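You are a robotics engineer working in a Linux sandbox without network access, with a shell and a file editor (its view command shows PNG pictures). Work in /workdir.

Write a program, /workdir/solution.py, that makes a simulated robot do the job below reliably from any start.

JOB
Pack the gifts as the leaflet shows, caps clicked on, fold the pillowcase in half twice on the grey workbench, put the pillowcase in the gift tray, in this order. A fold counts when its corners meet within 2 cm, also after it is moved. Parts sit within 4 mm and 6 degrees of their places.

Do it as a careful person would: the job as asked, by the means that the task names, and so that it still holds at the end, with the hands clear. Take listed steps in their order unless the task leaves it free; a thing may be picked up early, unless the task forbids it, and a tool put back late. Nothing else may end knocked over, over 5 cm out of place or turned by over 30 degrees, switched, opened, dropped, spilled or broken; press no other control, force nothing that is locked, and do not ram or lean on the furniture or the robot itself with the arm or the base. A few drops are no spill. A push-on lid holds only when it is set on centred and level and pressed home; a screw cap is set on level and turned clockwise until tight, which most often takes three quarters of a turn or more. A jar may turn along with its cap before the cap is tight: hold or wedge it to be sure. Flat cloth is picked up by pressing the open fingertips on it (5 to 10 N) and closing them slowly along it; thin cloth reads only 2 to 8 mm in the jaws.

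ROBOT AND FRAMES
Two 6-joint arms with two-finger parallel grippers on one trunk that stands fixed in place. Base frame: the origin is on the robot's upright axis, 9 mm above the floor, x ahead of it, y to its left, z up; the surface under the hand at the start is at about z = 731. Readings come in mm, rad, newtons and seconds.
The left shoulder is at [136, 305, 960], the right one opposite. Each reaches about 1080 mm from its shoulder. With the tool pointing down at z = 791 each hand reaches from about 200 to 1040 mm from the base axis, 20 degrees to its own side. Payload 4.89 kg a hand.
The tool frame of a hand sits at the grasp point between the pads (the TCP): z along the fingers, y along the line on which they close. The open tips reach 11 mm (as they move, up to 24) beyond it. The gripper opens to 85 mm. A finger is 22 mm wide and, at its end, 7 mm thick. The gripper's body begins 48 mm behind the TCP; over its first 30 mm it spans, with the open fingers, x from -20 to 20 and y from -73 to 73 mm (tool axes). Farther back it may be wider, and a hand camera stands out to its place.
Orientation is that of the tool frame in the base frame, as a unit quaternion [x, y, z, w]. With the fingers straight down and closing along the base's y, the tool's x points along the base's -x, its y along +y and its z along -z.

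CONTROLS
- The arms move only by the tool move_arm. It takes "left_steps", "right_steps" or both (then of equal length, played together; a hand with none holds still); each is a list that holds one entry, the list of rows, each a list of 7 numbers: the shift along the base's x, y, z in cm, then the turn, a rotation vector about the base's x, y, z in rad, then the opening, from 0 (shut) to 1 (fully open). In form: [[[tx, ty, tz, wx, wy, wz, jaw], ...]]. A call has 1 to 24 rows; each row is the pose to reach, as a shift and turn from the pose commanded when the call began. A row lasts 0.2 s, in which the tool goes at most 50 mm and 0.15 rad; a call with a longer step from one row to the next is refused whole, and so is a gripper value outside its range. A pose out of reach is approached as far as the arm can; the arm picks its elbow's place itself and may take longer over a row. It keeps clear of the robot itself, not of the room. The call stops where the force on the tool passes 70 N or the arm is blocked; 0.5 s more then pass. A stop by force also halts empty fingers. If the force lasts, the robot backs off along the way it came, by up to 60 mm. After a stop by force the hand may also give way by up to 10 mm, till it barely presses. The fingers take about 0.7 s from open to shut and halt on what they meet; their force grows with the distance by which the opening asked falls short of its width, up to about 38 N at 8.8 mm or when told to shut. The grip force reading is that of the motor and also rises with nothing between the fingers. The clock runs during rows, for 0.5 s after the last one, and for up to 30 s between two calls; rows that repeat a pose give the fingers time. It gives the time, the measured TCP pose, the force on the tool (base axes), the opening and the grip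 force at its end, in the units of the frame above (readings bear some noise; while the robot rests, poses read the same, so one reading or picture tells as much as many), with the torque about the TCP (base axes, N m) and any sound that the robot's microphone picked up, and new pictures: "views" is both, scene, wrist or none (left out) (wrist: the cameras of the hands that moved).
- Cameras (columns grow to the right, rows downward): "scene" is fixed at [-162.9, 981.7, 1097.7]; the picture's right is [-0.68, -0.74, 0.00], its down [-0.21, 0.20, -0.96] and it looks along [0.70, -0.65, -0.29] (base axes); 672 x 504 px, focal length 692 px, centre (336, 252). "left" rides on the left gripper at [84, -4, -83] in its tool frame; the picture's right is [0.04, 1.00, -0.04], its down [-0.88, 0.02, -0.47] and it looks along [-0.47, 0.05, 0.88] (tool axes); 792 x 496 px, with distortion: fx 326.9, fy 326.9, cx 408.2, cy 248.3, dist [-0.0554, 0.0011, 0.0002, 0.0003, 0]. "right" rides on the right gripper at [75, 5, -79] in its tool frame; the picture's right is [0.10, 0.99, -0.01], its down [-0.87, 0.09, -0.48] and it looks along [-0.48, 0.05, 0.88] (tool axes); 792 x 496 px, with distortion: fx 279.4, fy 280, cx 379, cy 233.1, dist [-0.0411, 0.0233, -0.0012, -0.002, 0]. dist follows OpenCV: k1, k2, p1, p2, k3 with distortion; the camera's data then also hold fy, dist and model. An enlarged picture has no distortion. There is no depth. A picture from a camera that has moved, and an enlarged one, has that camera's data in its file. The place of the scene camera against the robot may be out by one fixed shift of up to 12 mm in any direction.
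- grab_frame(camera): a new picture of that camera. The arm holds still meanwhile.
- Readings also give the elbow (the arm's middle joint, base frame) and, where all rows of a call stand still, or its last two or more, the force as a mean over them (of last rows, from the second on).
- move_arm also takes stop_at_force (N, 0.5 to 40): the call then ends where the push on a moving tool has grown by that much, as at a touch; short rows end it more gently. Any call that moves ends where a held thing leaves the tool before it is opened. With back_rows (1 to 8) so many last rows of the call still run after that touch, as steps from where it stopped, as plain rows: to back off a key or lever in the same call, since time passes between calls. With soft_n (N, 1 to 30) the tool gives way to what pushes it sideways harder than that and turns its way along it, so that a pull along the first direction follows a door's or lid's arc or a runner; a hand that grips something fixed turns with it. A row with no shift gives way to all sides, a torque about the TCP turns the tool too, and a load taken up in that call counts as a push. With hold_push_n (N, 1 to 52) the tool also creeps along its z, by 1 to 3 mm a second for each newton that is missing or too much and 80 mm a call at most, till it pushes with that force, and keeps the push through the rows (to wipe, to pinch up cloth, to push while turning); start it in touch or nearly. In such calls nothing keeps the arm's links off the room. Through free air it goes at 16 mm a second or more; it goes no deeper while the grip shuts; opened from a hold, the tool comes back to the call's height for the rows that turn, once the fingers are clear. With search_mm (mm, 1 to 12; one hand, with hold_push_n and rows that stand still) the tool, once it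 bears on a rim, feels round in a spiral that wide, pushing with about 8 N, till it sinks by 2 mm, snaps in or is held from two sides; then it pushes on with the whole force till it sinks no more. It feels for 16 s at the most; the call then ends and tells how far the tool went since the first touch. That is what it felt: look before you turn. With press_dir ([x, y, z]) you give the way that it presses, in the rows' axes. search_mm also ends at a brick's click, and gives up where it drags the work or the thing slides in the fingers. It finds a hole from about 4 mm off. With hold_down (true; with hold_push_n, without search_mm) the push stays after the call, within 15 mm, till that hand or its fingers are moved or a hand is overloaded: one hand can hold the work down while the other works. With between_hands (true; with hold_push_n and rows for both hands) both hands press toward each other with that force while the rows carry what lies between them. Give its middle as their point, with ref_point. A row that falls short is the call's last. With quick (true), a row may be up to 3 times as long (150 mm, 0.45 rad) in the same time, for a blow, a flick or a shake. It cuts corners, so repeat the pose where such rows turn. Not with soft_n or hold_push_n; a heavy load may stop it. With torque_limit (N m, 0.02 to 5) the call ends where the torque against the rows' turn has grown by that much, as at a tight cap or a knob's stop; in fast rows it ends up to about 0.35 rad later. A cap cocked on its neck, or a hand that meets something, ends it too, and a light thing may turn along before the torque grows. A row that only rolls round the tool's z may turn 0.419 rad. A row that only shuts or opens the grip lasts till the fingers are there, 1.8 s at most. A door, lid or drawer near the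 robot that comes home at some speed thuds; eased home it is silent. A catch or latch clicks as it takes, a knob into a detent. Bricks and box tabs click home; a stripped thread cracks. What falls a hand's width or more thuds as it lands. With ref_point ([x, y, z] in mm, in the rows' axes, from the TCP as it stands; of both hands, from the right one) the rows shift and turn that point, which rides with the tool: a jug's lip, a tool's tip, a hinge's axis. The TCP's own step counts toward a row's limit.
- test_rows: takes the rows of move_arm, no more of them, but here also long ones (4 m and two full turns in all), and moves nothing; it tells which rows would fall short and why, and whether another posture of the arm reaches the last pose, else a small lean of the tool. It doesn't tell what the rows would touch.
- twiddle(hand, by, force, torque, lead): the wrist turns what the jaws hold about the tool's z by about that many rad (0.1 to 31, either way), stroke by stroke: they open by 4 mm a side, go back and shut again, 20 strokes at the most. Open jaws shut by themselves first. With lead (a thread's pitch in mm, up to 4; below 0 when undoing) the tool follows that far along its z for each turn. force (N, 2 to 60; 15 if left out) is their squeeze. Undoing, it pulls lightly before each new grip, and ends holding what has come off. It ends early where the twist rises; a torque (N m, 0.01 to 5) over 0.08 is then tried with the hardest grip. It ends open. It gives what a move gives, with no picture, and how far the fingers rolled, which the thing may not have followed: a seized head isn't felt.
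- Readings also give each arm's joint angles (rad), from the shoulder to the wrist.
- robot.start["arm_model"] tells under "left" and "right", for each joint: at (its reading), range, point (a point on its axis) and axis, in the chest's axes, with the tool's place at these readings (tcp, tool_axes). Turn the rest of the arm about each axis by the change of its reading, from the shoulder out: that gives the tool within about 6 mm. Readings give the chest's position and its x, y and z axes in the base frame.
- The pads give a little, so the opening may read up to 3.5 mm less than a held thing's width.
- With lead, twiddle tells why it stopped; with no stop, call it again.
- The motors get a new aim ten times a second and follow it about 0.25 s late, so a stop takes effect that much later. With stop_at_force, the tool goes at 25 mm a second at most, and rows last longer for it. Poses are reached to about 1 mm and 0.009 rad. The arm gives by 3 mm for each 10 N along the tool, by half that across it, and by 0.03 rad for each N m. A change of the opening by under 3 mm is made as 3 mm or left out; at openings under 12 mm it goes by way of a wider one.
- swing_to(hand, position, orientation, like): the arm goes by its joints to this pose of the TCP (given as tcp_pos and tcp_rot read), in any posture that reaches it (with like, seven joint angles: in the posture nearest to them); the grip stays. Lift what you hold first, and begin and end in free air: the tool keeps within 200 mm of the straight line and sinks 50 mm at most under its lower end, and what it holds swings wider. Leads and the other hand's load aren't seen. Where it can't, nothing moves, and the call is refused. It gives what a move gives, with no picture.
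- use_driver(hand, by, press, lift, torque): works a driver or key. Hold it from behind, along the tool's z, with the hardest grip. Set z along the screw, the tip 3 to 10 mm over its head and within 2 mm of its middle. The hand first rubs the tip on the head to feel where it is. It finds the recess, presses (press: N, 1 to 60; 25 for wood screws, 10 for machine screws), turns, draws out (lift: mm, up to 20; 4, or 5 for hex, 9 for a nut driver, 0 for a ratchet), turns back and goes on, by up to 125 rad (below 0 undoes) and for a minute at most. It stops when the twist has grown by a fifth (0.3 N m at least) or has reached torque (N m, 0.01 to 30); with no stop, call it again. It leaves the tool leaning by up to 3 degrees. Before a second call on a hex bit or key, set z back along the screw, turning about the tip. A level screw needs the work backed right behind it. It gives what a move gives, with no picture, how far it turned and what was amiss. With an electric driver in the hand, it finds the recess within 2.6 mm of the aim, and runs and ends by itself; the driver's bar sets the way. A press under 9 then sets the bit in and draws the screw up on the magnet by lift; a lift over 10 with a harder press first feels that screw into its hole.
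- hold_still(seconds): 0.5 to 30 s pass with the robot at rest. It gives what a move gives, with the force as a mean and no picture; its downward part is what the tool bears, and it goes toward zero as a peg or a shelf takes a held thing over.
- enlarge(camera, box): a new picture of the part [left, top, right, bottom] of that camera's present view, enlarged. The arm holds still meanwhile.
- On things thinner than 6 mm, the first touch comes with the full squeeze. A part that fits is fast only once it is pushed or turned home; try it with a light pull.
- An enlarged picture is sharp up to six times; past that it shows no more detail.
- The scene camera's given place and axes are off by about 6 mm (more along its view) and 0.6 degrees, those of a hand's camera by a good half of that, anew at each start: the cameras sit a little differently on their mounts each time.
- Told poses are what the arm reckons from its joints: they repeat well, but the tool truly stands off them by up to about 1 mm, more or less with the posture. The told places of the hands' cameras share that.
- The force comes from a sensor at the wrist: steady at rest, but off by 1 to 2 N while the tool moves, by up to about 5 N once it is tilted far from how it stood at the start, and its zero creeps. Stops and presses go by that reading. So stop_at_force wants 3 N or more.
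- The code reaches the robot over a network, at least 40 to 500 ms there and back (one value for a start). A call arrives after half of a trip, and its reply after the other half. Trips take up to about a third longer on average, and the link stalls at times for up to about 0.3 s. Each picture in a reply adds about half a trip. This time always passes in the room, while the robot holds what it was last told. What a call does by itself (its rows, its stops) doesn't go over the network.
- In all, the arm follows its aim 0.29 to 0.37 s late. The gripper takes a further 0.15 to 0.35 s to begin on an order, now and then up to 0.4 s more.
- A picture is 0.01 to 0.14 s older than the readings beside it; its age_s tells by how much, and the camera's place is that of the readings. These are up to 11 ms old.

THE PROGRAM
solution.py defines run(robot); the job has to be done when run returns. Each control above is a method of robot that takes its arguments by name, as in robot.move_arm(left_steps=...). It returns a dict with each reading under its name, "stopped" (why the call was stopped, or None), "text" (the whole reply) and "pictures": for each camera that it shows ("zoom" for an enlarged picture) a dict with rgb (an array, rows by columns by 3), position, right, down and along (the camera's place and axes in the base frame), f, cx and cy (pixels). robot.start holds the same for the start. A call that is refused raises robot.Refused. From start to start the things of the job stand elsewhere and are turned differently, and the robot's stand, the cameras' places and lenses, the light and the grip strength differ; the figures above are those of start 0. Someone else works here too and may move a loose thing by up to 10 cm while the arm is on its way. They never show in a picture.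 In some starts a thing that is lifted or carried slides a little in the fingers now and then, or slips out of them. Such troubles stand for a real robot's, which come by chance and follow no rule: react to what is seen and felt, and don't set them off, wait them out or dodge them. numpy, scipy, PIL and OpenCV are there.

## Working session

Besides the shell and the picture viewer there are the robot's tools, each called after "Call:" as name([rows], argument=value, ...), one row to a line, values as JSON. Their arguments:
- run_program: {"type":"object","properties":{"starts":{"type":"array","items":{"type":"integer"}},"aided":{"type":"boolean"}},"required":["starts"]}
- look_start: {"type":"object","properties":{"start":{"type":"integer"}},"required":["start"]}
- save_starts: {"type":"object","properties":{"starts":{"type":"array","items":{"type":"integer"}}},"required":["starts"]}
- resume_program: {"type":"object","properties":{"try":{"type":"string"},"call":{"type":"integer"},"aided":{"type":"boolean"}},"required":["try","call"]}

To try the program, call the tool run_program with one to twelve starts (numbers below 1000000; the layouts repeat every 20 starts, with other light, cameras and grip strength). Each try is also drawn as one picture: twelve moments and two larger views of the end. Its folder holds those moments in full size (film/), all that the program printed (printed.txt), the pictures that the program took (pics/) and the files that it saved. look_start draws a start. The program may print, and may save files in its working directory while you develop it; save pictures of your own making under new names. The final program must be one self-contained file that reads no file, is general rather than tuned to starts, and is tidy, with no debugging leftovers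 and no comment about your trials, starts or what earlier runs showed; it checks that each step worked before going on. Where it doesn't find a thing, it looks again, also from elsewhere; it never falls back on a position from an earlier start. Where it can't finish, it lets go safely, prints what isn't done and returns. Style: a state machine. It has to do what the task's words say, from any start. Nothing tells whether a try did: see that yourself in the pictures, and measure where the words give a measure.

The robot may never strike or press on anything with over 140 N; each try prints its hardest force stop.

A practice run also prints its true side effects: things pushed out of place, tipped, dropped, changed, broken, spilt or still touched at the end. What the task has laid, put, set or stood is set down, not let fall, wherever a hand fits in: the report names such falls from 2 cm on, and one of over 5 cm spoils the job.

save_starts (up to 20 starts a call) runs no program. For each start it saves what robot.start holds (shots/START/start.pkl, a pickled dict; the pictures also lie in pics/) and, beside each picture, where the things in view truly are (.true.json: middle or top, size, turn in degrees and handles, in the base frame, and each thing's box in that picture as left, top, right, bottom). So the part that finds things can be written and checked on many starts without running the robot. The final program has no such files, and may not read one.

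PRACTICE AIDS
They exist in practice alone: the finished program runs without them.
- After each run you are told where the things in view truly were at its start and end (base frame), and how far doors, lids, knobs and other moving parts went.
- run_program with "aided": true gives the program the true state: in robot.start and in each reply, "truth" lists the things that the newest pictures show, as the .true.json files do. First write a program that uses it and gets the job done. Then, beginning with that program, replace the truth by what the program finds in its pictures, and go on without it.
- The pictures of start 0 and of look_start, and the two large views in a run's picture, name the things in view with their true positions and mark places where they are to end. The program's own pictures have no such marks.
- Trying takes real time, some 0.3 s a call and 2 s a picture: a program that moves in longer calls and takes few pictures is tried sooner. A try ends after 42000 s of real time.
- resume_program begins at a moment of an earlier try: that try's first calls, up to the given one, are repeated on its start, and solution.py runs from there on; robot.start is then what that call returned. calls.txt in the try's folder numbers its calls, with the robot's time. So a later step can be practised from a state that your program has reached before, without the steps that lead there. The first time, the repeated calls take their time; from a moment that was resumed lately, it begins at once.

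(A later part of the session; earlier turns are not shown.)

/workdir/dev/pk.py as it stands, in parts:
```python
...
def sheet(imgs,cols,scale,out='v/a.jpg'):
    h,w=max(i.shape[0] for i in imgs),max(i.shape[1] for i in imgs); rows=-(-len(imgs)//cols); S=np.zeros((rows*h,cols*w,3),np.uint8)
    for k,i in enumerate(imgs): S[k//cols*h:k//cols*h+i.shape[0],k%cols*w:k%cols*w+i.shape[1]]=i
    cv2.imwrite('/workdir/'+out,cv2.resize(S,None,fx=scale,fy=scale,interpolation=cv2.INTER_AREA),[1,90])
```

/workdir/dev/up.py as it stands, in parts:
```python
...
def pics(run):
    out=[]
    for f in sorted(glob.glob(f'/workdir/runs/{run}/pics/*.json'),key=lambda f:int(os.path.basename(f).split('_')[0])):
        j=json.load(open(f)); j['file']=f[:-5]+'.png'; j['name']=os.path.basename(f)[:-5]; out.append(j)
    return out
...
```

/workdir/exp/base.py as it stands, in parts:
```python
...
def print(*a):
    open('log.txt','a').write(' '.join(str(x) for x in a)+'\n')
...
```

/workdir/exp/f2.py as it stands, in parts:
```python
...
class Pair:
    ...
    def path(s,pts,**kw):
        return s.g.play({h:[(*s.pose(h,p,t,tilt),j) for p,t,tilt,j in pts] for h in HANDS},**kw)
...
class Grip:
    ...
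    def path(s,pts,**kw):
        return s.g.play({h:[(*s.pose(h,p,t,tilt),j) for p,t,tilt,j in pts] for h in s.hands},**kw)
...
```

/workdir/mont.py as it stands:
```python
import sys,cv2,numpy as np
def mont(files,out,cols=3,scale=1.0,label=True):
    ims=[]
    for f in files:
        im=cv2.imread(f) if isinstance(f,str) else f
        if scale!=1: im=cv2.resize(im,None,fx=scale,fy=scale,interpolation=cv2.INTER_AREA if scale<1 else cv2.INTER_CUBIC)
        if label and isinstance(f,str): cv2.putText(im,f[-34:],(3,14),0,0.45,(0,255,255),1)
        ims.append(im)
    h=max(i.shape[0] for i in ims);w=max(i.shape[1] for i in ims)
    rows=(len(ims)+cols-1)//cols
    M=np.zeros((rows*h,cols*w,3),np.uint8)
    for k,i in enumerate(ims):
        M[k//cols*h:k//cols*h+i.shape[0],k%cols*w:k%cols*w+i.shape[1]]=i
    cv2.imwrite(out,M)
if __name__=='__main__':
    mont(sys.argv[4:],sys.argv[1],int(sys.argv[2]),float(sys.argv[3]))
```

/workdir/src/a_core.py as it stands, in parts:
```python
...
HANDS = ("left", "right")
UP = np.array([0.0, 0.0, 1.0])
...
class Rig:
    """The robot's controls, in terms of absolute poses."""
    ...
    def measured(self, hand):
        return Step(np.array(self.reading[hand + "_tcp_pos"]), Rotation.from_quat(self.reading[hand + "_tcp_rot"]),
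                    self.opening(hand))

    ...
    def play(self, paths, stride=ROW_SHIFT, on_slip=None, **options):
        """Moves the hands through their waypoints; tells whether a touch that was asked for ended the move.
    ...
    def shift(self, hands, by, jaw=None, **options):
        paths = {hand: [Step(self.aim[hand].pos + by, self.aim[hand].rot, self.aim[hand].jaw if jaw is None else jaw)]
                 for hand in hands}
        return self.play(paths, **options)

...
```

```bash
cd /workdir; cat src/f_pack.py src/c_sheet.py
```

```text
# ---------------------------------------------------------------- the state machine

class State(Enum):
    SURVEY = auto()
    FIND_TRAY = auto()
    CHOOSE_PART = auto()
    SEARCH_PARTS = auto()
    FIND_PART = auto()
    TAKE_PART = auto()
    SET_DOWN = auto()
    SEAT_PART = auto()
    PRESS_CAP = auto()
    CHECK_PART = auto()
    RECOVER_PART = auto()
    FIND_CLOTH = auto()
    FOLD_ONCE = auto()
    SLIDE_TO_EDGE = auto()
    TAKE_HEM = auto()
    FOLD_TWICE = auto()
    LAY_IN_TRAY = auto()
    CHECK_TRAY = auto()
    RECOVER_CLOTH = auto()
    GIVE_UP = auto()
    WITHDRAW = auto()
    END = auto()


WORKPLACE = Chart((640, 0, 740), 0, (960, 1700), 4)
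SURVEY_POSES = ((430, 300, 1100, 0, -0.25), (560, 480, 1080, -1.57, 0.1), (420, 330, 980, 0, 0.1), (580, 260, 1080, 1.57, -0.45))
STANDING_TRAY = np.array([10, 10, 0.001, 10, 0.001])        # a tray of known size can only shift and turn on the bench
CAPPED = {LID: (JAR, 36.0), CAP: (MIST, 83.0)}          # what each cap closes, and how far above its foot
ENTRY = {OIL: 19.0, JAR: 19.0, MIST: 19.0, LID: 9.0, CAP: 21.0}          # how far a part sinks from the rim to its seat


class Packing:
    """The states that find the gifts and their caps and pack them."""

    def __init__(self, robot):
        self.rig = Rig(robot)
        self.eyes = Eyes(self.rig)
        self.bench = self.tray = None
        self.tray_in_doubt = False
        self.slots = {}             # the hole of each gift
        self.parts = {}             # each part as it was last seen
        self.packed = set()
        self.clicked = set()
        self.kind = self.transfer = self.held = None

    @property
    def level(self):
        return self.tray.centre[2]

    def others(self, kind):
        return [part for part in self.parts.values() if part.kind is not kind]

    def planner(self, without=None):
        return Planner(self.rig, self.bench, self.tray, self.others(without))

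    def nearest_hand(self, point):
        return min(HANDS, key=lambda hand: level_distance(point, self.rig.arms[hand].base))

    def grips(self, hand, part):
        """Whether the jaws are as wide as the body of this part."""
        return -5 < self.rig.opening(hand) - 2 * part.radius < 3

    def go(self, hand, pose):
        """Takes an empty hand to a pose, once the other one is out of the way."""
        for idle in set(HANDS) - {hand}:
            rest = self.planner().rest(idle)
            if np.linalg.norm(self.rig.aim[idle].pos - rest.pos) > 20:
                self.rig.travel({idle: rest}, self.level + CRUISE)
        self.rig.travel({hand: pose}, self.level + CRUISE)

    def look_round(self, point, radius=None, distance=300.0, turns=(-1.3, 0.0, 1.3)):
        """Pictures of a point from several sides: whole ones, and enlarged ones if a radius is given."""
        hand = self.nearest_hand(point)
        whole, close = [], []
        for pose in self.planner().lookouts(hand, point, turns, distance):
            self.go(hand, pose)
            whole.append(self.eyes.look(hand))
            if radius:
                close.append(self.eyes.closeup(hand, point, radius))
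        return (whole, close) if len(whole) > 1 else ([], [])

    def look_over_bench(self):
        views = []
        for x, y, z, yaw, pitch in SURVEY_POSES:
            self.rig.travel({hand: Step(np.array([x, side * y, z], float), pointing_down(side * yaw, pitch), FULL_OPEN)
                             for hand, side in zip(HANDS, (1, -1))}, 960)
            views += [self.eyes.look(hand) for hand in HANDS]
        return views

    def spot_parts(self, views, kinds):
        for kind in kinds:
            self.parts.pop(kind, None)
        for kind in sorted(kinds, key=(MIST, JAR, OIL, LID, CAP).index):
            part, score = spot_part(views, Part(kind, self.tray.scale, np.zeros(3), UP), self.bench.chart, self.bench,
                                    self.tray, self.others(kind))
            if score > 0:
                self.parts[kind] = part

    def spot_near(self, views, last, size, cell):
        """Searches round the place where a part was last seen; by the tray, it may also have fallen on to the insert."""
        chart = Chart(at_height(last.middle, self.level), 0, (size, size), cell)
        heights = (0, INSERT_TOP - BOARD / 2) if self.tray.beside(last.middle) else (0,)
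        return max((spot_part(views, last, chart.raised(height), self.bench, self.tray, self.others(last.kind), thorough=True)
                    for height in heights), key=lambda found: found[1])

    def seat(self, kind):
        """A part as it is to sit in the tray."""
        gift, height = CAPPED.get(kind, (kind, 0.0))
        return Part(kind, self.tray.scale, None, UP).resting(self.tray.point(HOLE_ROW, self.slots[gift] * HOLE_PITCH, TRAY_FLOOR + height))

    def survey(self):
        """Calibrates the cameras, and finds the bench, the tray and roughly the parts."""
        views = self.look_over_bench()
        cameras = list(self.eyes.cameras.values())
        calibrate(views, cameras, WORKPLACE)
        for camera in cameras:
            balance([view for view in views if view.camera is camera], camera, Chart((720, 0, 740), 0, (440, 1000), 8))
        self.bench = Bench(views, WORKPLACE)
        self.tray, _ = fit_tray(views, spot_tray(views, WORKPLACE))
        near, close = self.look_round(self.tray.point(HOLE_ROW, 0, INSERT_TOP), 105, 340)
        if len(self.bench.board):
            views += self.look_round(np.median(self.bench.board, axis=0), distance=360)[0]
        calibrate(views + near, cameras, WORKPLACE)
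        self.tray, self.slots = read_holes(close, fit_tray(near, self.tray)[0])
        self.bench = Bench(views + near, WORKPLACE.raised(self.level - WORKPLACE.centre[2]))
        self.spot_parts(views, GIFTS + CAPS)
        return State.CHOOSE_PART

    def place_tray(self, tray):
        self.tray = tray
        self.parts.update({kind: self.seat(kind) for kind in self.packed})

    def find_tray(self):
        """Sees whether the tray still stands where it did, and finds it anew if not."""
        tray, support = fit_tray(self.look_round(self.tray.point(40, 0, 0), distance=380)[0], self.tray,
                                 [self.parts[kind] for kind in self.packed], STANDING_TRAY)
        if support < 0.35:
            views = self.look_over_bench()
            self.place_tray(fit_tray(views, spot_tray(views, self.bench.chart)._replace(scale=tray.scale), (), STANDING_TRAY)[0])
            self.bench = Bench(views, self.bench.chart)
            return State.FIND_TRAY
        self.place_tray(tray)
        self.tray_in_doubt = False
        return State.CHOOSE_PART

    def choose_part(self):
        """The leaflet's order: the three gifts, then the two caps."""
        self.kind = next((kind for kind in GIFTS + CAPS if kind not in self.packed), None)
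        if self.kind is None:
            return State.FIND_CLOTH
        return State.FIND_PART if self.kind in self.parts else State.SEARCH_PARTS

    def search_parts(self):
        self.spot_parts(self.look_over_bench(), set(GIFTS + CAPS) - self.packed)
        return State.CHOOSE_PART

    def find_part(self):
        """Looks closely where the part was last seen, and round about if it is not there."""
        last = self.parts[self.kind]
        whole, close = self.look_round(last.middle, last.height / 2 + 40)
        if not whole:
            return State.SEARCH_PARTS
        part, score = self.spot_near(close, last, 130, 2.5)
        if score < 0.5 or level_distance(part.middle, last.middle) > 35:
            part, score = self.spot_near(whole, last, 330, 3)
            if score < 0.35 or level_distance(part.middle, last.middle) < 10:
                return State.SEARCH_PARTS
            self.parts[self.kind] = part
            return State.FIND_PART
        if self.kind in CAPS:
            part = right_way_up(close, part)
        self.parts[self.kind] = part._replace(axis=UP) if part.tilt < 0.07 else part
        return State.TAKE_PART

    def take_part(self):
        """Makes sure from above that the part is still there, grips it and lifts it."""
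        rig, part = self.rig, self.parts[self.kind]
        planner = self.planner(self.kind)
        score, hand, take, put, target = transfer = planner.next_move(part, self.seat(self.kind))
        if score < -3:
            raise Trouble(f"no hand fits round the {self.kind.name}")
        self.transfer = transfer
        back = way_back(take, part, 10)
        self.go(hand, take._replace(pos=take.pos + back))
        views = [self.eyes.closeup(hand, part.middle, part.height / 2 + 30)]
        seen, support = confirm_part(views, part, [self.tray, *self.others(self.kind)])
        if support < 0.4:
            return State.FIND_PART
        take = take._replace(pos=take.pos + seen.middle - part.middle)
        rig.move(hand, take.pos + back)
        if rig.move(hand, take.pos, stride=5, stop_at_force=5):
            if np.linalg.norm(rig.measured(hand).pos - take.pos) > 4:
                raise Trouble(f"the fingers met something on their way to the {self.kind.name}")
            rig.shift([hand], UP * 1.5)
        rig.move(hand, jaw=0.0)
        if not self.grips(hand, part):
            rig.move(hand, jaw=take.jaw)
            raise Trouble(f"the {self.kind.name} is not squarely in the jaws")
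        grasp = rig.measured(hand)
        self.held = seen.moved(grasp, TOOL)
        self.held = self.held._replace(middle=self.held.middle * (1, 0, 1), axis=unit(self.held.axis * (1, 0, 1)))
        rig.shift([hand], UP * (planner.around.highest_between(grasp.pos, put.pos) + 25 - seen.lowest))
        return State.SEAT_PART if self.tray.covers(target.middle) else State.SET_DOWN

    def carry(self, pose):
        """Takes the held part to a pose. It may have slid in the fingers, so the hand feels its way down."""
        rig, hand = self.rig, self.transfer.hand
        height = max(rig.aim[hand].pos[2], pose.pos[2])
        rig.travel({hand: Step(at_height(pose.pos, height), pose.rot, 0.0)}, height, stride=25)
        if height > pose.pos[2] + 1:
            rig.move(hand, pose.pos, stride=4, stop_at_force=7)
        if rig.opening(hand) < 5:
            raise Trouble(f"the {self.kind.name} slipped out of the fingers")

    def release(self, jaw):
        """Opens the jaws and draws them off the part."""
        hand = self.transfer.hand
        pose = self.rig.measured(hand)
        self.parts[self.kind], self.held = self.held.moved(TOOL, pose), None
        self.rig.move(hand, jaw=jaw)
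        self.rig.shift([hand], way_back(pose, self.parts[self.kind], 25), stride=25)

    def set_down(self):
        """Sets the part down on the bench, where the next grip can take it."""
        _, hand, _, put, target = self.transfer
        self.carry(put._replace(pos=put.pos + UP * 22))
        if not self.rig.move(hand, put.pos - UP * 25, stride=2, stop_at_force=4):
            raise Trouble(f"the {self.kind.name} did not reach the bench")
        self.release(put.jaw)
        self.parts[self.kind] = target
        if self.tray_in_doubt:
            return State.FIND_TRAY
        return State.TAKE_PART if put.rot.apply(UP)[2] < -0.99 and target.standing else State.FIND_PART

    def see_seat(self, hand):
        """Corrects the tray's place by a close look at the held part's hole, or at the gift that it closes."""
        mark = self.tray.hole(self.slots[self.kind], self.kind) if self.kind in GIFTS else self.seat(CAPPED[self.kind][0])
        seen, support = confirm_part([self.eyes.closeup(hand, mark.at(0.7 * mark.height), mark.radius + 25)], mark,
                                     [self.tray, self.held.moved(TOOL, self.rig.measured(hand)),
                                      *(self.parts[kind] for kind in self.packed - {mark.kind})])
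        if support < 0.45:
            self.tray_in_doubt = True
            raise Trouble(f"the seat of the {self.kind.name} is not where it was")
        self.place_tray(self.tray._replace(centre=at_height(self.tray.centre + seen.middle - mark.middle, self.level)))

    def see_held(self, hand):
        """Sees how the part sits between the fingers."""
        pose = self.rig.measured(hand)
        part = self.held.moved(TOOL, pose)
        part, support = fit_held(self.eyes.closeup(hand, part.middle, part.height / 2 + 20), part, pose)
        if support > 0.35:
            self.held = part.moved(pose, TOOL)

    def seat_part(self):
        """Lowers a gift into its hole, or a cap on to its gift."""
        rig, (_, hand, _, put, _) = self.rig, self.transfer
        above = put._replace(pos=at_height(put.pos, rig.aim[hand].pos[2]))
        aside = above._replace(pos=above.pos - put.rot.apply([40, 0, 0]))
        self.carry(aside if rig.margin({hand: aside}) > 5 else above)
        if not self.grips(hand, self.held):
            raise Trouble(f"the {self.kind.name} has slid in the fingers")
        self.see_seat(hand)
        self.see_held(hand)
        seat, entry = self.seat(self.kind), ENTRY[self.kind] * self.tray.scale
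        rot = put.rot * Rotation.align_vectors(UP, -self.held.axis)[0] if self.held.tilt < np.pi - 0.05 else put.rot
        home = seat.at(0) - rot.apply(self.held.at(0))
        self.carry(Step(home + UP * (entry + 10), rot, 0.0))
        rig.sounds.clear()
        rig.move(hand, home - UP * 8, stride=2, stop_at_force=5)
        if rig.measured(hand).pos[2] - home[2] > 0.7 * entry:
            rig.play({hand: [rig.aim[hand]] * 4}, hold_push_n=9, search_mm=4)
        if rig.measured(hand).pos[2] - home[2] > 0.75 * entry:
            self.tray_in_doubt = True
            raise Trouble(f"the {self.kind.name} does not go home")
        if self.kind in CAPS:
            rig.play({hand: [rig.aim[hand]] * 5}, hold_push_n=12)
        self.release(put.jaw)
        return State.PRESS_CAP if self.kind in CAPS else State.CHECK_PART

    def press_cap(self):
        """Presses on the middle of the cap with the shut fingertips till it clicks."""
        rig, (_, hand, _, put, _) = self.rig, self.transfer
        cap = self.parts[self.kind]
        top = cap.at(cap.height) + UP * TIP
        rig.travel({hand: Step(top + UP * 15, put.rot, 0.0)}, rig.aim[hand].pos[2])
        rig.move(hand, top - UP * 15, stride=3, stop_at_force=5)
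        for push in (25, 40, 52):
            rig.play({hand: [rig.aim[hand]] * 7}, hold_push_n=push)
            if any("snap" in sound or "click" in sound for sound in rig.sounds):
                self.clicked.add(self.kind)
                break
        rig.shift([hand], UP * 80, stride=20)
        return State.CHECK_PART

    def check_part(self):
        """Sees whether the part sits level and fully down in its place; a cap must also have clicked."""
        seat = self.seat(self.kind)
        _, close = self.look_round(seat.middle, seat.height / 2 + 30, turns=(-1.0, 0.6))
        hiding = [self.tray, *(self.parts[kind] for kind in self.packed if level_distance(self.parts[kind].middle, seat.middle) > 5)]
        part, support = fit_part(close, confirm_part(close, seat, hiding)[0], hiding)
        self.parts[self.kind] = part
        if support < 0.45:
            return State.FIND_PART
        if part.tilt > 0.1 or part.middle[2] - seat.middle[2] > 3.5 or self.kind in set(CAPS) - self.clicked:
            return State.TAKE_PART
        self.packed.add(self.kind)
        self.place_tray(self.tray._replace(centre=at_height(self.tray.centre + part.middle - seat.middle, self.level)))
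        return State.CHOOSE_PART

    def recover_part(self):
        """Lifts the hand clear. A part that it still holds is stood on the bench; a lost one is looked for below it."""
        if self.transfer is None:
            return State.CHOOSE_PART if self.slots else State.SURVEY
        rig, hand = self.rig, self.transfer.hand
        rig.move(hand, at_height(rig.aim[hand].pos, max(rig.aim[hand].pos[2], self.level + CRUISE + 30)), stride=20)
        if self.held and rig.opening(hand) < 5:
            self.parts[self.kind], self.held = self.held.resting(at_height(rig.aim[hand].pos, self.level)), None
        if not self.held:
            return State.CHOOSE_PART
        self.transfer = self.planner(self.kind).putting_away(hand, self.held)
        return State.SET_DOWN


# ---------------------------------------------------------------- finding the pillowcase

CLOTH_LENGTH, CLOTH_WIDTH = 410.0, 302.0


def pink(r, g, b):
    """Strong light bleaches the cloth, so less of its tint is asked for where the picture is bright."""
    least = 0.1 - 0.085 * ramp(r, np.log(215), np.log(255))
    return ramp(np.minimum(r - g, 1.5 * (b - g) + 0.25) / least, 0.6, 1.4)


def rosy(r, g, b):
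    return r - 0.7 * g


def mauve(r, g, b):
    return 0.6 * r + 0.4 * b - 0.7 * g


def magenta(r, g, b):
    return 0.55 * r + 0.45 * b - g


class Sheet(namedtuple("Sheet", "corners folds")):
    """The pillowcase's outline on the level that it lies on, anticlockwise; the latest crease joins the first two corners."""

    SIZES = ((CLOTH_LENGTH, CLOTH_WIDTH), (CLOTH_LENGTH / 2 - 6, CLOTH_WIDTH + 6), (CLOTH_WIDTH / 2 + 3, CLOTH_LENGTH / 2 + 3))
    HEIGHTS = ((1, 1, 1, 1), (9, 2, 2, 2), (13, 5, 3, 3))

    @classmethod
    def ideal(cls, centre, angle, folds):
        """A true rectangle whose latest crease lies towards `angle`."""
        halves = np.array([heading(angle), heading(angle + np.pi / 2)]) * np.c_[list(cls.SIZES[folds])] / 2
        return cls(centre + np.array([(1, -1), (1, 1), (-1, 1), (-1, -1)]) @ halves, folds)

    @classmethod
    def behind(cls, hem, folds):
        depth, width = cls.SIZES[folds]
        return cls.ideal(hem.at(-width / 2, depth / 2), hem.angle + np.pi / 2, folds)

    @property
    def hem(self):
        """The side by which the cloth is taken next: it runs from loose corners to the latest crease."""
        return Line(self.corners[3], bearing(self.middle(3) - self.middle(1)))

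    @property
    def centre(self):
        return self.corners.mean(0)

    @property
    def angle(self):
        return bearing(self.middle(0) - self.middle(2))

    def middle(self, side):
        return (self.corners[side] + self.corners[side - 3]) / 2

    @property
    def size(self):
        return level_distance(self.middle(0), self.middle(2)), level_distance(self.middle(1), self.middle(3))

    @property
    def distortion(self):
        """How far the corners lie off those of a neat fold."""
        return np.linalg.norm(self.corners - Sheet.ideal(self.centre, self.angle, self.folds).corners, axis=1).max()

    def inside(self, points):
        inward = [unit(np.cross(UP, self.corners[side - 3] - self.corners[side])) for side in range(4)]
        return np.min([(points - corner) @ normal for corner, normal in zip(self.corners, inward)], axis=0)

    def outline(self, count=24):
        return joined(stretch(self.corners[side] + UP * height, self.corners[side - 3] + UP * height, count)
                      for side, height in enumerate(self.HEIGHTS[self.folds]))

    def tips(self, flares, length=36.0):
        """The stubs of the edges next to the corners, each of which flares out by so much."""
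        stubs = []
        for side, height in enumerate(self.HEIGHTS[self.folds]):
            start, end = self.corners[[side, side - 3]] + UP * height
            along = unit(end - start)
            first, last = np.outer(flares[2 * side:2 * side + 2], np.cross(along, UP))
            stubs += [stretch(start + along * 2, start + along * length + first, 10), stretch(end - along * length + last, end - along * 2, 10)]
        return joined(stubs)

    def shifted(self, shifts):
        return self._replace(corners=self.corners + np.c_[np.reshape(shifts, (4, 2)), np.zeros(4)])


def spot_sheet(views, chart, shapes, turn):
    """The place on the chart that looks most like one of these sheets, shifted at will and turned by up to so many degrees."""
    pinkness = mosaic(views, chart, pink)
    best = (-np.inf, None)
    for shape, degrees in itertools.product(shapes, range(-turn, turn + 1, 3)):
        folds, angle = shape.folds, shape.angle + np.radians(degrees)
        around = Chart((0, 0, 0), chart.angle, (np.hypot(*Sheet.SIZES[folds]) + 70,) * 2, chart.cell).points()
        inside = Sheet.ideal(np.zeros(3), angle, folds).inside(around)
        cloth, rim = (inside > 0) * (0.2 + (inside < 25)), (inside < 0) & (inside > -20)
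        match = cv2.filter2D(pinkness, -1, cloth / cloth.sum() - rim / rim.sum(), borderType=cv2.BORDER_CONSTANT)
        if match.max() > best[0]:
            best = (match.max(), Sheet.ideal(chart.place(cv2.minMaxLoc(match)[3]), angle, folds))
    return best[1]


def fit_sheet(views, guess, hiding=(), colour=rosy):
    """The outline fitted to the cloth's edges, and how well they bear it out."""
    def sheet(values):
        return guess.shifted(values[:8].reshape(4, 2) + values[8:])

    values, support = fit_edges(views, lambda v, eye: sheet(v).outline(), np.zeros(10), (16, 12, 8, 5, 5), [3] * 8 + [20] * 2,
                                lambda v, eye, points: in_sight(eye, points, hiding), colour, 5.0)
    return sheet(values), support


def fit_corners(views, sheet):
    """The edges are wavy, so the corners are found best from the stubs next to them."""
    values, support = fit_edges(views, lambda v, eye: sheet.shifted(v[:8]).tips(v[8:]), np.zeros(16), (12, 9, 6, 4, 3, 2), [8] * 8 + [3] * 8,
                                colour=rosy, slack=2.0)
    return sheet.shifted(values[:8]), support


def find_sheet(views, guess, hiding=(), colour=rosy):
    """Finds the pillowcase near a guess, and makes sure that it has the shape that its folds should give it."""
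    chart = Chart(guess.centre, guess.angle, np.add(guess.size, 300), 4)
    sheet, support = max((fit_sheet(views, start, hiding, colour) for start in (spot_sheet(views, chart, [guess], 30), guess)),
                         key=lambda fit: fit[1])
    if guess.folds < 2:
        sheet, support = fit_corners(views, sheet)
    if support < (0.4 if guess.folds else 0.65) or sheet.distortion > 17 + 4 * guess.folds:
        raise Trouble("the pillowcase does not lie as it should")
    return sheet


def spot_corner(view, guess, within):
    """The place near a guess where two edges of the cloth meet as they should."""
    chart = Chart(guess.point, guess.angle, (2 * within + 60,) * 2, 2)
    colour, seen = view.coarse.sample(chart.points(), view.coarse.layer(mauve))
    clear = ndimage.binary_erosion(seen, iterations=3)
    side, front = (np.clip(sign * ndimage.gaussian_filter(colour, 1.2, order, truncate=2.0), 0, 0.05) * clear
                   for sign, order in ((1, (1, 0)), (-1, (0, 1))))
    stub = np.r_[np.ones(12), 0, np.full(12, -0.5)] / 12
    match = np.maximum(ndimage.correlate1d(side, stub, axis=1), 0) * np.maximum(ndimage.convolve1d(front, stub, axis=0), 0)
    return guess._replace(point=chart.place(np.add(cv2.minMaxLoc(match[15:-15, 15:-15])[3], 15)))


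def find_corner(view, guess, within=30.0, length=30.0):
    """Finds a corner of the cloth. It is given as the line along the edge that begins there, facing outwards."""
    rough = spot_corner(view, guess, within)

    def stubs(values, eye):
        corner = rough.moved(*values[:2])
        before, tip, after = corner.at(-length, values[2], 4), corner.at(up=4), corner.at(values[3], length, 4)
        return joined([stretch(before, tip, 16), stretch(tip, after, 16)])

    values, support = fit_edges([view], stubs, np.zeros(4), (8, 6, 4, 3, 3), (8, 8, 2, 2), colour=mauve, slack=2.5)
    if support < 0.35:
        raise Trouble("a corner of the pillowcase is not where it should be")
    return rough.moved(*values[:2])
```

```bash
cd /workdir; sed -n 262,300p runs/063_start6008/calls.txt | cut -c1-250; cat build.sh; ls dev exp; cat dev/up.py
```

```text
262 710.5 s move_arm
263 714.1 s move_arm
264 714.6 s grab_frame
265 715.4 s enlarge
266 720.0 s move_arm
267 720.5 s grab_frame
268 721.2 s enlarge
269 725.1 s move_arm
270 725.6 s grab_frame
271 726.3 s grab_frame
272 730.9 s move_arm
273 731.4 s grab_frame
274 732.1 s grab_frame
275 736.7 s move_arm
276 737.2 s grab_frame
277 738.0 s grab_frame
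278 742.6 s move_arm
279 743.2 s grab_frame
280 743.9 s grab_frame
281 749.5 s move_arm
282 754.9 s move_arm
283 755.4 s grab_frame
284 756.1 s grab_frame
285 759.5 s move_arm
286 760.0 s grab_frame
287 760.8 s grab_frame
288 763.0 s move_arm
289 770.1 s move_arm
290 772.2 s move_arm
291 774.2 s move_arm
292 776.3 s move_arm
293 783.5 s move_arm
294 785.6 s move_arm
295 787.6 s move_arm
296 790.0 s move_arm
297 797.2 s move_arm
298 798.5 s move_arm
299 800.6 s move_arm
300 806.4 s move_arm
#!/bin/bash
# usage: build.sh harness...
cd /workdir; rm -rf /tmp/ticket; mkdir -p /tmp/ticket; chmod 777 /tmp/ticket; fs=""; for h in "$@"; do fs="$fs dev/$h.py"; done
cat src/[a-z]_*.py $fs > solution.py; python3 -m pyflakes solution.py 2>/dev/null | grep -v "unable to detect" | head; python3 -c "import ast;ast.parse(open('solution.py').read())"
dev:
data.py
ed.py
h_base.py
h_c2.py
h_c3.py
h_c4.py
h_cloth.py
h_data.py
h_face.py
h_fast.py
h_folds.py
h_job.py
h_job_old.py
h_k1.py
h_k2.py
h_k3.py
h_k4.py
h_k5.py
h_k6.py
h_k7.py
h_k8.py
h_key.py
h_lab.py
h_m.py
h_map.py
h_p1.py
h_p2.py
h_pack.py
mkkey.py
moved.py
pk.py
plan2.py
plan3.py
plan_dbg.py
plan_test.py
reach2.py
reach3.py
reach4.py
reach5.py
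reach6.py
reach7.py
reach8.py
reach9.py
t1.py
t10.py
t11.py
t12.py
t13.py
t14.py
t15.py
t16.py
t17.py
t18.py
t19.py
t2.py
t20.py
t21.py
t22.py
t23.py
t24.py
t25.py
t3.py
t4.py
t5.py
t6.py
t7.py
t8.py
t9.py
t_cal.py
t_find.py
t_leaf.py
t_parts.py
t_plan.py
t_tray.py
up.py
x1.py
x2.py
x3.py
x4.py
x5.py
x6.py

exp:
base.py
c1.py
c10.py
c11.py
c12.py
c2.py
c3.py
c4.py
c5.py
c6.py
c7.py
c8.py
c9.py
cal1.txt
cal2.txt
f2.py
f3.py
hf.py
key.py
kin.py
mount2000.pkl
mount2001.pkl
mount2002.pkl
mount2003.pkl
mount2004.pkl
mount2005.pkl
mount2006.pkl
mount2007.pkl
mount2008.pkl
mount2009.pkl
mount2010.pkl
mount2011.pkl
mount2012.pkl
mount2013.pkl
mount2014.pkl
mount2015.pkl
mount2016.pkl
mount2017.pkl
mount2018.pkl
mount2019.pkl
p.txt
q.txt
t1.py
# pictures of an unaided try
import json,glob,sys,os,numpy as np
def pics(run):
    out=[]
    for f in sorted(glob.glob(f'/workdir/runs/{run}/pics/*.json'),key=lambda f:int(os.path.basename(f).split('_')[0])):
        j=json.load(open(f)); j['file']=f[:-5]+'.png'; j['name']=os.path.basename(f)[:-5]; out.append(j)
    return out
if __name__=='__main__':
    for j in pics(sys.argv[1]):
        if int(sys.argv[2])<=int(j['name'].split('_')[0])<=int(sys.argv[3]): print(j['name'],np.round(j['position']).astype(int).tolist(),end='; ')
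```

```bash
cd /workdir; cat dev/h_base.py dev/h_job.py dev/x1.py; ls runs/063_start6008; python3 dev/up.py 063_start6008 270 305
```

```text
# ---- dev harness
import time
np.set_printoptions(precision=1, suppress=True, linewidth=170)
def log(*a):
    open('log.txt','a').write(' '.join(str(x) for x in a)+'\n')
class Watchdog(BaseException): pass
LIMIT=3000
class Spy:
    """wraps the robot: logs every call and keeps the truth"""
    def __init__(s,robot):
        s._r=robot; s.start=robot.start; s.Refused=robot.Refused; s.truth={}; s.n=0; s.t0=time.time(); s._take(robot.start); s.sc=robot.start['pictures'].get('scene')
    def _take(s,r):
        for t in r.get('truth') or []: s.truth[t['name']+('_top' if 'top' in t else '')]=t
    def __getattr__(s,name):
        f=getattr(s._r,name)
        def call(**kw):
            if time.time()-s.t0>LIMIT or s.n>1500: log('CL WATCHDOG'); raise Watchdog()
            r=f(**kw); s.n+=1; s.last=r; s._take(r)
            hs=[h for h in HANDS if h+'_steps' in kw or kw.get('hand')==h] or (HANDS if name=='hold_still' else [])
            if 'left_tcp_pos' in r:
                opt={k:v for k,v in kw.items() if not k.endswith('_steps')}
                extra={k:v for k,v in r.items() if not k.startswith(('left_tcp','right_tcp','left_con','right_con','left_wr','right_wr','left_op','right_op','left_gr','right_gr','left_jo','right_jo','left_el','right_el','left_mean','right_mean','left joints','right joints','chest','stopped')) and k not in('text','pictures','truth','time_s','stopped','arm_model')}
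                log(f"  [{s.n}] t={r['time_s']} real={time.time()-s.t0:.0f}",opt or '',*[f"{h[0]}:{r[h+'_tcp_pos']} F{r[h+'_contact_force']} T{r[h+'_wrist_torque']} o{r[h+'_opening']} g{r[h+'_gripper_force']}" for h in hs],(r['stopped'] or '')[11:90],extra or '')
            return r
        return call
    def scene_zoom(s,p,half):
        if s.sc is None: s.sc=s.grab_frame(camera='scene')['pictures']['scene']
        c=s.sc; d=np.array(p)-c['position']; z=d@c['along']
        u=c['cx']+c['f']*(d@c['right'])/z; v=c['cy']+c['f']*(d@c['down'])/z; k=half*c['f']/z
        return s.enlarge(camera='scene',box=[int(b) for b in (max(0,u-k),max(0,v-k*.75),min(671,u+k),min(503,v+k*.75))])
    def corners(s): return np.array(s.truth['pillowcase']['own_corners'])
    def rep(s,tag,o,angle,at=None,half=160,cam=None):
        if cam: s.grab_frame(camera=cam)
        else: s.scene_zoom(o if at is None else at,half)
        t=heading(angle); C=s.corners(); v=np.cross(UP,t); T=s.truth['pillowcase']
        D=np.linalg.norm(C[:,None]-C[None],axis=2)
        log('CL',tag,' '.join('(%d %d %d)'%(round((c-o)@t),round((c-o)@v),round(c[2]-o[2])) for c in C),'top',round(T['top_z']-o[2]),'open',T['lies_open'],'d03 %d d12 %d max %d'%(D[0,3],D[1,2],D.max()))

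import pickle,traceback,os
LIMIT=7000; SKIP=False
def ticket():
    for k in range(99):
        try: os.mkdir('/tmp/ticket/%d'%k); return k
        except FileExistsError: pass
def pts(Q): return ' '.join('%d,%d'%(round(q[0]),round(q[1])) for q in Q)
class Dev(Job):
    def __init__(s,robot):
        s.spy=Spy(robot); super().__init__(s.spy); s.D=[]; s.tag='start'; s.i=ticket(); view=s.eyes.view; s.last=''
        def keep(hand,p):
            m=s.rig.measured(hand); q=dict(p); q['jpg']=cv2.imencode('.jpg',q.pop('rgb'),[1,97,cv2.IMWRITE_JPEG_SAMPLING_FACTOR,cv2.IMWRITE_JPEG_SAMPLING_FACTOR_444])[1]
            s.D.append(dict(tag=s.tag,kind=s.kind and s.kind.name,n=s.spy.n,hand=hand,pic=q,tcp=m.pos,rot=m.rot.as_quat(),jaw=m.jaw,truth=dict(s.spy.truth),zoom=p.get('dist') is None,tray=s.tray and tuple(s.tray),
                            sheet=s.sheet and tuple(s.sheet),parts={k.name:(v.middle,v.axis) for k,v in s.parts.items() if v},held=s.held and (s.held.middle,s.held.axis)))
            return view(hand,p)
        s.eyes.view=keep
        for st in State:
            if hasattr(s,st.name.lower()): setattr(s,st.name.lower(),s.wrapped(st,getattr(s,st.name.lower())))
        def err(p):
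            t=s.spy.truth.get(p.kind.name)
            if p.height<1: return 'hole'
            return '%s e%s t%.0f/%s'%(p.kind.name,p.middle-t['centre'],np.degrees(p.tilt),t['tilt']) if t else '%s at %s tilt %.0f'%(p.kind.name,p.middle,np.degrees(p.tilt))
        s.err=err
        for n in ('spot_part','confirm_part','fit_held'): s.watch(n,lambda r,n=n:log('TR  ',n[:4],(err(r[0]) if r[0] else 'none')+' sc %.2f'%r[1]))
        s.watch('fit_tray',lambda r:(log('FT',r[0].centre,'%.2f'%r[1]),s.tag=='LAY_IN_TRAY' and log('CL t%.2f/%.0f'%(r[1],level_distance(r[0].centre,s.tray.centre)))))
        def sup(r): s.sup=r[1]; log('FS',r[0].centre,'%.2f d%.0f'%(r[1],r[0].distortion))
        s.watch('fit_sheet',sup); s.watch('fit_corners',sup); s.watch('find_sheet',s.report); s.watch('find_corner',s.corner); s.watch('fit_edges',lambda r:setattr(s,'fe',r[1]))
    def watch(s,name,show):
        f=globals()[name]
        def g(*a,**k):
            r=f(*a,**k); show(r); return r
        globals()[name]=g
    def gap(s):
        C=s.spy.corners(); return np.linalg.norm(C[:,None]-C[None],axis=2).max()
    def aided(s): return 'pillowcase' in s.spy.truth
    def report(s,sh):
        text='s%.2f d%.0f %.0fx%.0f'%(s.sup,sh.distortion,*sh.size)
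        if s.aided():
            C=s.spy.corners(); A=np.array([-heading(sh.angle),heading(sh.angle+np.pi/2)]).T
            if sh.folds==0: text='e'+pts([(sh.centre-C.mean(0))@A])+' '+text[:5]
            if sh.folds==1: text=pts((C[:2]-C[:1:-1])@A)+' '+text[:9]
            if sh.folds==2: text='G%.0f (%s)'%(s.gap(),text)
        log('CL','F%d'%sh.folds if s.tag[0]!='C' else 'END',text)
    def corner(s,c):
        if s.fe<.55: log('CL weak corner',s.tag[:4],'%.2f'%s.fe)
        if s.aided():
            O=c.offsets(s.spy.corners()).T; log('CC',s.tag[:4],'%.2f'%s.fe,pts([o for o in O if np.hypot(*o[:2])<60]) or 'none', '@'+pts([s.edge.offsets(c.point)]))
    def true_edge(s):
        b=s.spy.truth['grey workbench_top']; N=s.edge.angle; N=N+wrap(4*(np.radians(b['yaw'])-N))/4; return Line(np.array(b['top'])+heading(N)*b['size'][1]/2,N)
    def find_cloth(s):
        r=super().find_cloth()
        if s.aided(): T=s.true_edge(); o=s.edge.offsets(T.point); log('CL edge %.1f %.1fdeg z%.1f'%(-o[0],np.degrees(wrap(s.edge.angle-T.angle)),-o[2]))
        return r
    def wrapped(s,st,f):
        def g():
            s.tag=st.name; log('TR',st.name,s.kind and s.kind.name,'n',s.spy.n)
            try: new=f()
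            except Trouble as e: log('TR TROUBLE',e); s.kind or log('CL TROUBLE',st.name,str(e)[:60]); raise
            if st is State.TAKE_PART and s.transfer: log('TR   plan %.1f'%s.transfer.score,s.transfer.hand,s.transfer.target.middle)
            if st is State.CHECK_PART: log('TR   ->',new.name,s.err(s.parts[s.kind]),len(s.clicked))
            return new
        return g
    def lift(s,move):
        log('CL j%.0f/%.0f'%(s.rig.opening('left'),s.rig.opening('right'))+(' %d %.2f %.1f %.2f %.2f'%move[2:] if s.tag=='LAY_IN_TRAY' else ' %.1f'%move.tilt if s.tag=='FOLD_TWICE' else ''))
        super().lift(move)
    def spot_parts(s,*a):
        if not SKIP: super().spot_parts(*a)
    def choose_part(s):
        if SKIP: s.packed=set(GIFTS+CAPS); s.place_tray(s.tray)
        if len(s.packed)==5: log('CL x%.2f'%s.tray.scale)
        return super().choose_part()
def run(robot):
    s=Dev(robot)
    try: s.work()
    except Exception: log('TR EXC',traceback.format_exc()); log('CL EXC',traceback.format_exc()[-200:].replace('\n',' '))
    finally:
        import resource; log('RSS',resource.getrusage(0).ru_maxrss//1024,'cpu',time.process_time())
        pickle.dump(dict(D=s.D,truth=s.spy.truth,cams={h:(c.mount,c.cast) for h,c in s.eyes.cameras.items()}),open('pack.pkl','wb'))
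SKIP=True
calls.txt
film
film.png
pics
printed.txt
solution.py
271_zoom [530, 345, 897]; 285_zoom [623, 6, 890]; 291_zoom [721, -116, 990]; 292_zoom [721, -116, 990]; 305_right [586, -51, 1090]; 
```

```bash
cd /workdir; python3 dev/up.py 063_start6000 1 40; echo; echo; python3 dev/up.py 063_start6000 318 380; cat dev/pk.py
```

```text
002_left [370, 306, 1202]; 003_right [369, -300, 1202]; 006_left [566, 570, 1155]; 007_right [560, -572, 1155]; 009_left [329, 337, 1055]; 010_right [328, -330, 1056]; 013_left [574, 222, 1191]; 014_right [580, -221, 1192]; 018_right [755, 31, 1028]; 019_zoom [755, 31, 1028]; 022_right [677, -207, 1028]; 023_zoom [677, -207, 1028]; 025_right [886, -346, 1028]; 026_zoom [886, -346, 1028]; 030_left [521, 708, 1041]; 033_left [390, 480, 1040]; 035_left [576, 292, 1040]; 038_left [529, 714, 1016]; 039_zoom [529, 714, 1016]; 

318_zoom [707, 32, 1030]; 320_right [762, -224, 1030]; 321_zoom [762, -224, 1030]; 324_left [549, 618, 989]; 325_zoom [549, 618, 989]; 328_left [417, 442, 989]; 329_zoom [417, 442, 989]; 331_left [551, 267, 989]; 332_zoom [551, 267, 989]; 334_zoom [571, 365, 872]; 347_zoom [672, 65, 864]; 353_zoom [863, -96, 973]; 354_zoom [863, -96, 973]; 366_right [732, -26, 1022]; 367_zoom [732, -26, 1022]; 370_right [766, -287, 1022]; 371_zoom [766, -287, 1022]; 374_left [825, 30, 962]; 375_zoom [825, 30, 962]; 377_left [370, 307, 1202]; 378_right [370, -300, 1202]; 380_left [566, 571, 1156]; import pickle,glob,numpy as np,cv2,sys
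sys.path.insert(0,'/workdir')
from mont import mont
np.set_printoptions(precision=1, suppress=True, linewidth=170)
for _f in sorted(glob.glob('/workdir/src/[a-z]_*.py')): exec(compile(open(_f).read(),_f,'exec'))
KINDS={k.name:k for k in GIFTS+CAPS}
def loadrun(pat,sel=lambda x:True):
    d=pickle.load(open(sorted(glob.glob(f'/workdir/runs/{pat}/pack.pkl'))[-1],'rb')); cams={h:Camera() for h in HANDS}; V=[]
    for h,(m,c) in d['cams'].items(): cams[h].mount,cams[h].cast=m,c
    for x in d['D']:
        if sel(x):
            p=dict(x['pic']); p['rgb']=cv2.imdecode(p['jpg'],1)
            v=View(p,Step(x['tcp'],Rotation.from_quat(x['rot']),x['jaw']),cams[x['hand']]); v.x=x; V.append(v)
    return d,V
def draw(v,pts,img=None,col=(0,255,0)):
    img=v.rgb[...,::-1].copy() if img is None else img
    for q in v.project(pts): cv2.circle(img,tuple((q*16).astype(int)),24,col,-1,cv2.LINE_AA,4)
    return img
def sheet(imgs,cols,scale,out='v/a.jpg'):
    h,w=max(i.shape[0] for i in imgs),max(i.shape[1] for i in imgs); rows=-(-len(imgs)//cols); S=np.zeros((rows*h,cols*w,3),np.uint8)
    for k,i in enumerate(imgs): S[k//cols*h:k//cols*h+i.shape[0],k%cols*w:k%cols*w+i.shape[1]]=i
    cv2.imwrite('/workdir/'+out,cv2.resize(S,None,fx=scale,fy=scale,interpolation=cv2.INTER_AREA),[1,90])
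```

```bash
cd /workdir; cat > dev/h_g1.py <<'E'
def run(robot):
    s=Spy(robot); rig=Rig(s); log('start',[(rig.measured(h).pos) for h in HANDS],[robot.start[h+'_contact_force'] for h in HANDS])
    for h in HANDS: rig.aim[h]=rig.aim[h]._replace(jaw=48.0)
    for h in HANDS: s.grab_frame(camera=h)
    log(s.truth.get('pillowcase'),s.truth.get('grey workbench_top'))
    rig.play({hand: [rig.aim[hand]] * 5 + [rig.aim[hand]._replace(jaw=0.0)] for hand in HANDS}, hold_push_n=8)
    log(s.last['text'])
    for h in HANDS: s.grab_frame(camera=h)
    rig.shift(HANDS, UP * 7)
    for h in HANDS: s.grab_frame(camera=h)
E
./build.sh h_base h_g1
python3 - <<'E'
import sys; sys.path.insert(0,'dev')
from up import pics
import cv2,numpy as np
P={j['name']:j for j in pics('063_start6000')}
names=[n for n in P if 372<=int(n.split('_')[0])<=430]; print(names)
for n in names: print(n,np.round(P[n]['position']))
E
```

```text
['374_left', '375_zoom', '377_left', '378_right', '380_left', '381_right', '383_left', '384_right', '386_left', '387_right', '390_right', '391_zoom', '394_right', '395_zoom', '397_right', '398_zoom', '400_left', '401_right', '403_left', '404_right', '406_left', '407_right', '409_left', '410_right', '414_right', '415_zoom', '417_right', '418_zoom', '420_right', '421_zoom', '423_left', '424_right', '426_left', '427_right', '429_left', '430_right']
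374_left [825.  30. 962.]
375_zoom [825.  30. 962.]
377_left [ 370.  307. 1202.]
378_right [ 370. -300. 1202.]
380_left [ 566.  571. 1156.]
381_right [ 560. -572. 1155.]
383_left [ 328.  337. 1056.]
384_right [ 328. -330. 1055.]
386_left [ 573.  223. 1192.]
387_right [ 581. -221. 1192.]
390_right [ 512. -164.  987.]
391_zoom [ 512. -164.  987.]
394_right [ 408. -361.  987.]
395_zoom [ 408. -361.  987.]
397_right [ 570. -513.  986.]
398_zoom [ 570. -513.  986.]
400_left [ 370.  307. 1202.]
401_right [ 370. -300. 1202.]
403_left [ 566.  570. 1156.]
404_right [ 560. -572. 1155.]
406_left [ 329.  337. 1056.]
407_right [ 328. -330. 1056.]
409_left [ 573.  223. 1192.]
410_right [ 581. -221. 1192.]
414_right [ 512. -164.  987.]
415_zoom [ 512. -164.  987.]
417_right [ 408. -360.  988.]
418_zoom [ 408. -360.  988.]
420_right [ 570. -512.  987.]
421_zoom [ 570. -512.  987.]
423_left [ 370.  307. 1202.]
424_right [ 369. -300. 1202.]
426_left [ 566.  570. 1156.]
427_right [ 559. -572. 1155.]
429_left [ 329.  337. 1056.]
430_right [ 328. -329. 1056.]
```

Call:
resume_program(try="063_start6008", call=288, aided=true)

```text
start 6008: the program ran to its end; ended at 777 s after 8 calls; force stops 0; side effects: gt case is still touched; picture: runs/064_start6008/film.png
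truly, at the start (base frame, mm): pillow mist bottle middle [598.0, 461.0, 810.0], turned 132.0 degrees; sleep balm jar middle [416.0, 514.0, 777.0], turned -55.0 degrees; lavender oil bottle middle [451.0, 429.0, 798.0], turned -88.0 degrees; white spray cap middle [553.0, 418.0, 772.0], turned -125.0 degrees; balm lid middle [656.0, 378.0, 766.0], turned 75.0 degrees; pillowcase middle [612.0, 130.0, 750.0], its own corners [[399.0, 278.0, 750.0], [412.0, -23.0, 750.0], [815.0, -11.0, 752.0], [802.0, 290.0, 750.0]], 100% lying open; grey workbench top [787.0, 110.0, 750.0], turned -87.0 degrees; gift tray top [570.0, -237.0, 753.0], turned -87.0 degrees; small gift board middle [560.0, 448.0, 754.0], turned -95.0 degrees
truly, at the end (base frame, mm): pillow mist bottle middle [733.0, -155.0, 805.0], turned 87.0 degrees; sleep balm jar middle [738.0, -228.0, 776.0], turned -34.0 degrees; lavender oil bottle middle [740.0, -300.0, 793.0], turned -88.0 degrees; white spray cap middle [733.0, -155.0, 850.0], turned -143.0 degrees; balm lid middle [738.0, -228.0, 798.0], turned 105.0 degrees; pillowcase middle [613.0, 124.0, 751.0], its own corners [[400.0, 263.0, 751.0], [437.0, -36.0, 750.0], [795.0, -24.0, 753.0], [803.0, 277.0, 751.0]], 97% lying open; grey workbench top [787.0, 110.0, 750.0], turned -87.0 degrees; gift tray top [570.0, -237.0, 753.0], turned -87.0 degrees; small gift board middle [560.0, 448.0, 754.0], turned -95.0 degrees; gift tray middle [610.0, -235.0, 769.0], turned -87.0 degrees; gift set leaflet middle [1027.0, -101.0, 891.0], turned -85.0 degrees; welder parts board middle [737.0, 107.0, 387.0], turned -87.0 degrees
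```

```bash
cd /workdir; cat runs/064_start6008/log.txt | cut -c1-600; ls runs/064_start6008/pics; python3 - <<'E'
import sys; sys.path.insert(0,'dev')
from pk import *
fs=sorted(glob.glob('runs/064_start6008/pics/*t.png'))
sheet([cv2.imread(f) for f in fs[-6:]],2,0.7)
E
```

```text
start [array([604.4, 262.8, 782.8]), array([612.8,   6.1, 782.3])] [[0.1, -0.3, 1.5], [1.1, 0.3, 0.7]]
{'name': 'pillowcase', 'centre': [612.0, 130.0, 750.0], 'corners': [[815.0, -11.0, 752.0], [802.0, 290.0, 750.0], [399.0, 278.0, 750.0], [412.0, -23.0, 750.0]], 'top_z': 752.0, 'own_corners': [[399.0, 278.0, 750.0], [412.0, -23.0, 750.0], [815.0, -11.0, 752.0], [802.0, 290.0, 750.0]], 'lies_open': 1.0} {'name': 'grey workbench', 'top': [787.0, 110.0, 750.0], 'size': [1190.0, 800.0], 'yaw': -87.0}
  [3] t=771.6 real=16 {'hold_push_n': 8} l:[603.8, 262.9, 774.6] F[-1.7, -0.1, 8.9] T[0.09, 0.04, 0.0] o0.0 g18.9 r:[612.9, 6.6, 775.1] F[-0.2, -0.7, 8.5] T[-0.08, 0.25, -0.01] o3.6 g3.2  
time_s: 771.6
left_tcp_pos: [603.8, 262.9, 774.6]
left_tcp_rot: [0.695, 0.719, 0.003, 0.001]
left_contact_force: [-1.7, -0.1, 8.9]
left_mean force: [-0.87, -0.37, 5.64]
left_wrist_torque: [0.09, 0.04, 0.0]
left_opening: 0.0
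left_gripper_force: 18.9
left_joint angles: [0.044, 0.524, 0.0, 1.969, 2.498, 1.574, -1.494]
left_elbow: [271.8, 403.9, 1328.0]
right_tcp_pos: [612.9, 6.6, 775.1]
right_tcp_rot: [0.716, -0.698, 0.002, -0.003]
right_contact_force: [-0.2, -0.7, 8.5]
right_mean force: [0.32, -0.33, 7.55]
right_wrist_torque: [-0.08, 0.25, -0.01]
right_opening: 3.6
right_gripper_force: 3.2
right_joint angles: [0.464, 0.744, 0.0, 1.541, 2.29, 1.573, -1.133]
right_elbow: [314.0, -285.1, 1273.0]
left joints allow a turn about the tool's z of: [1.571, -4.538]
right joints allow a turn about the tool's z of: [4.189, -1.92]
chest position: [-0.3, -0.3, 959.9]
chest axes: [[1.0, 0.0, 0.0004], [0.0, 1.0, 0.0001], [-0.0004, -0.0001, 1.0]]
  [6] t=775.1 real=25  l:[603.7, 262.8, 778.8] F[-0.2, 0.0, 0.9] T[0.0, -0.01, -0.01] o0.0 g18.9 r:[612.1, 6.2, 778.4] F[1.2, -0.2, 0.2] T[0.02, 0.14, -0.01] o2.5 g22.6  
333_left.json
333_left.png
334_right.json
334_right.png
336_left.json
336_left.png
337_right.json
337_right.png
339_left.json
339_left.png
340_right.json
340_right.png
```

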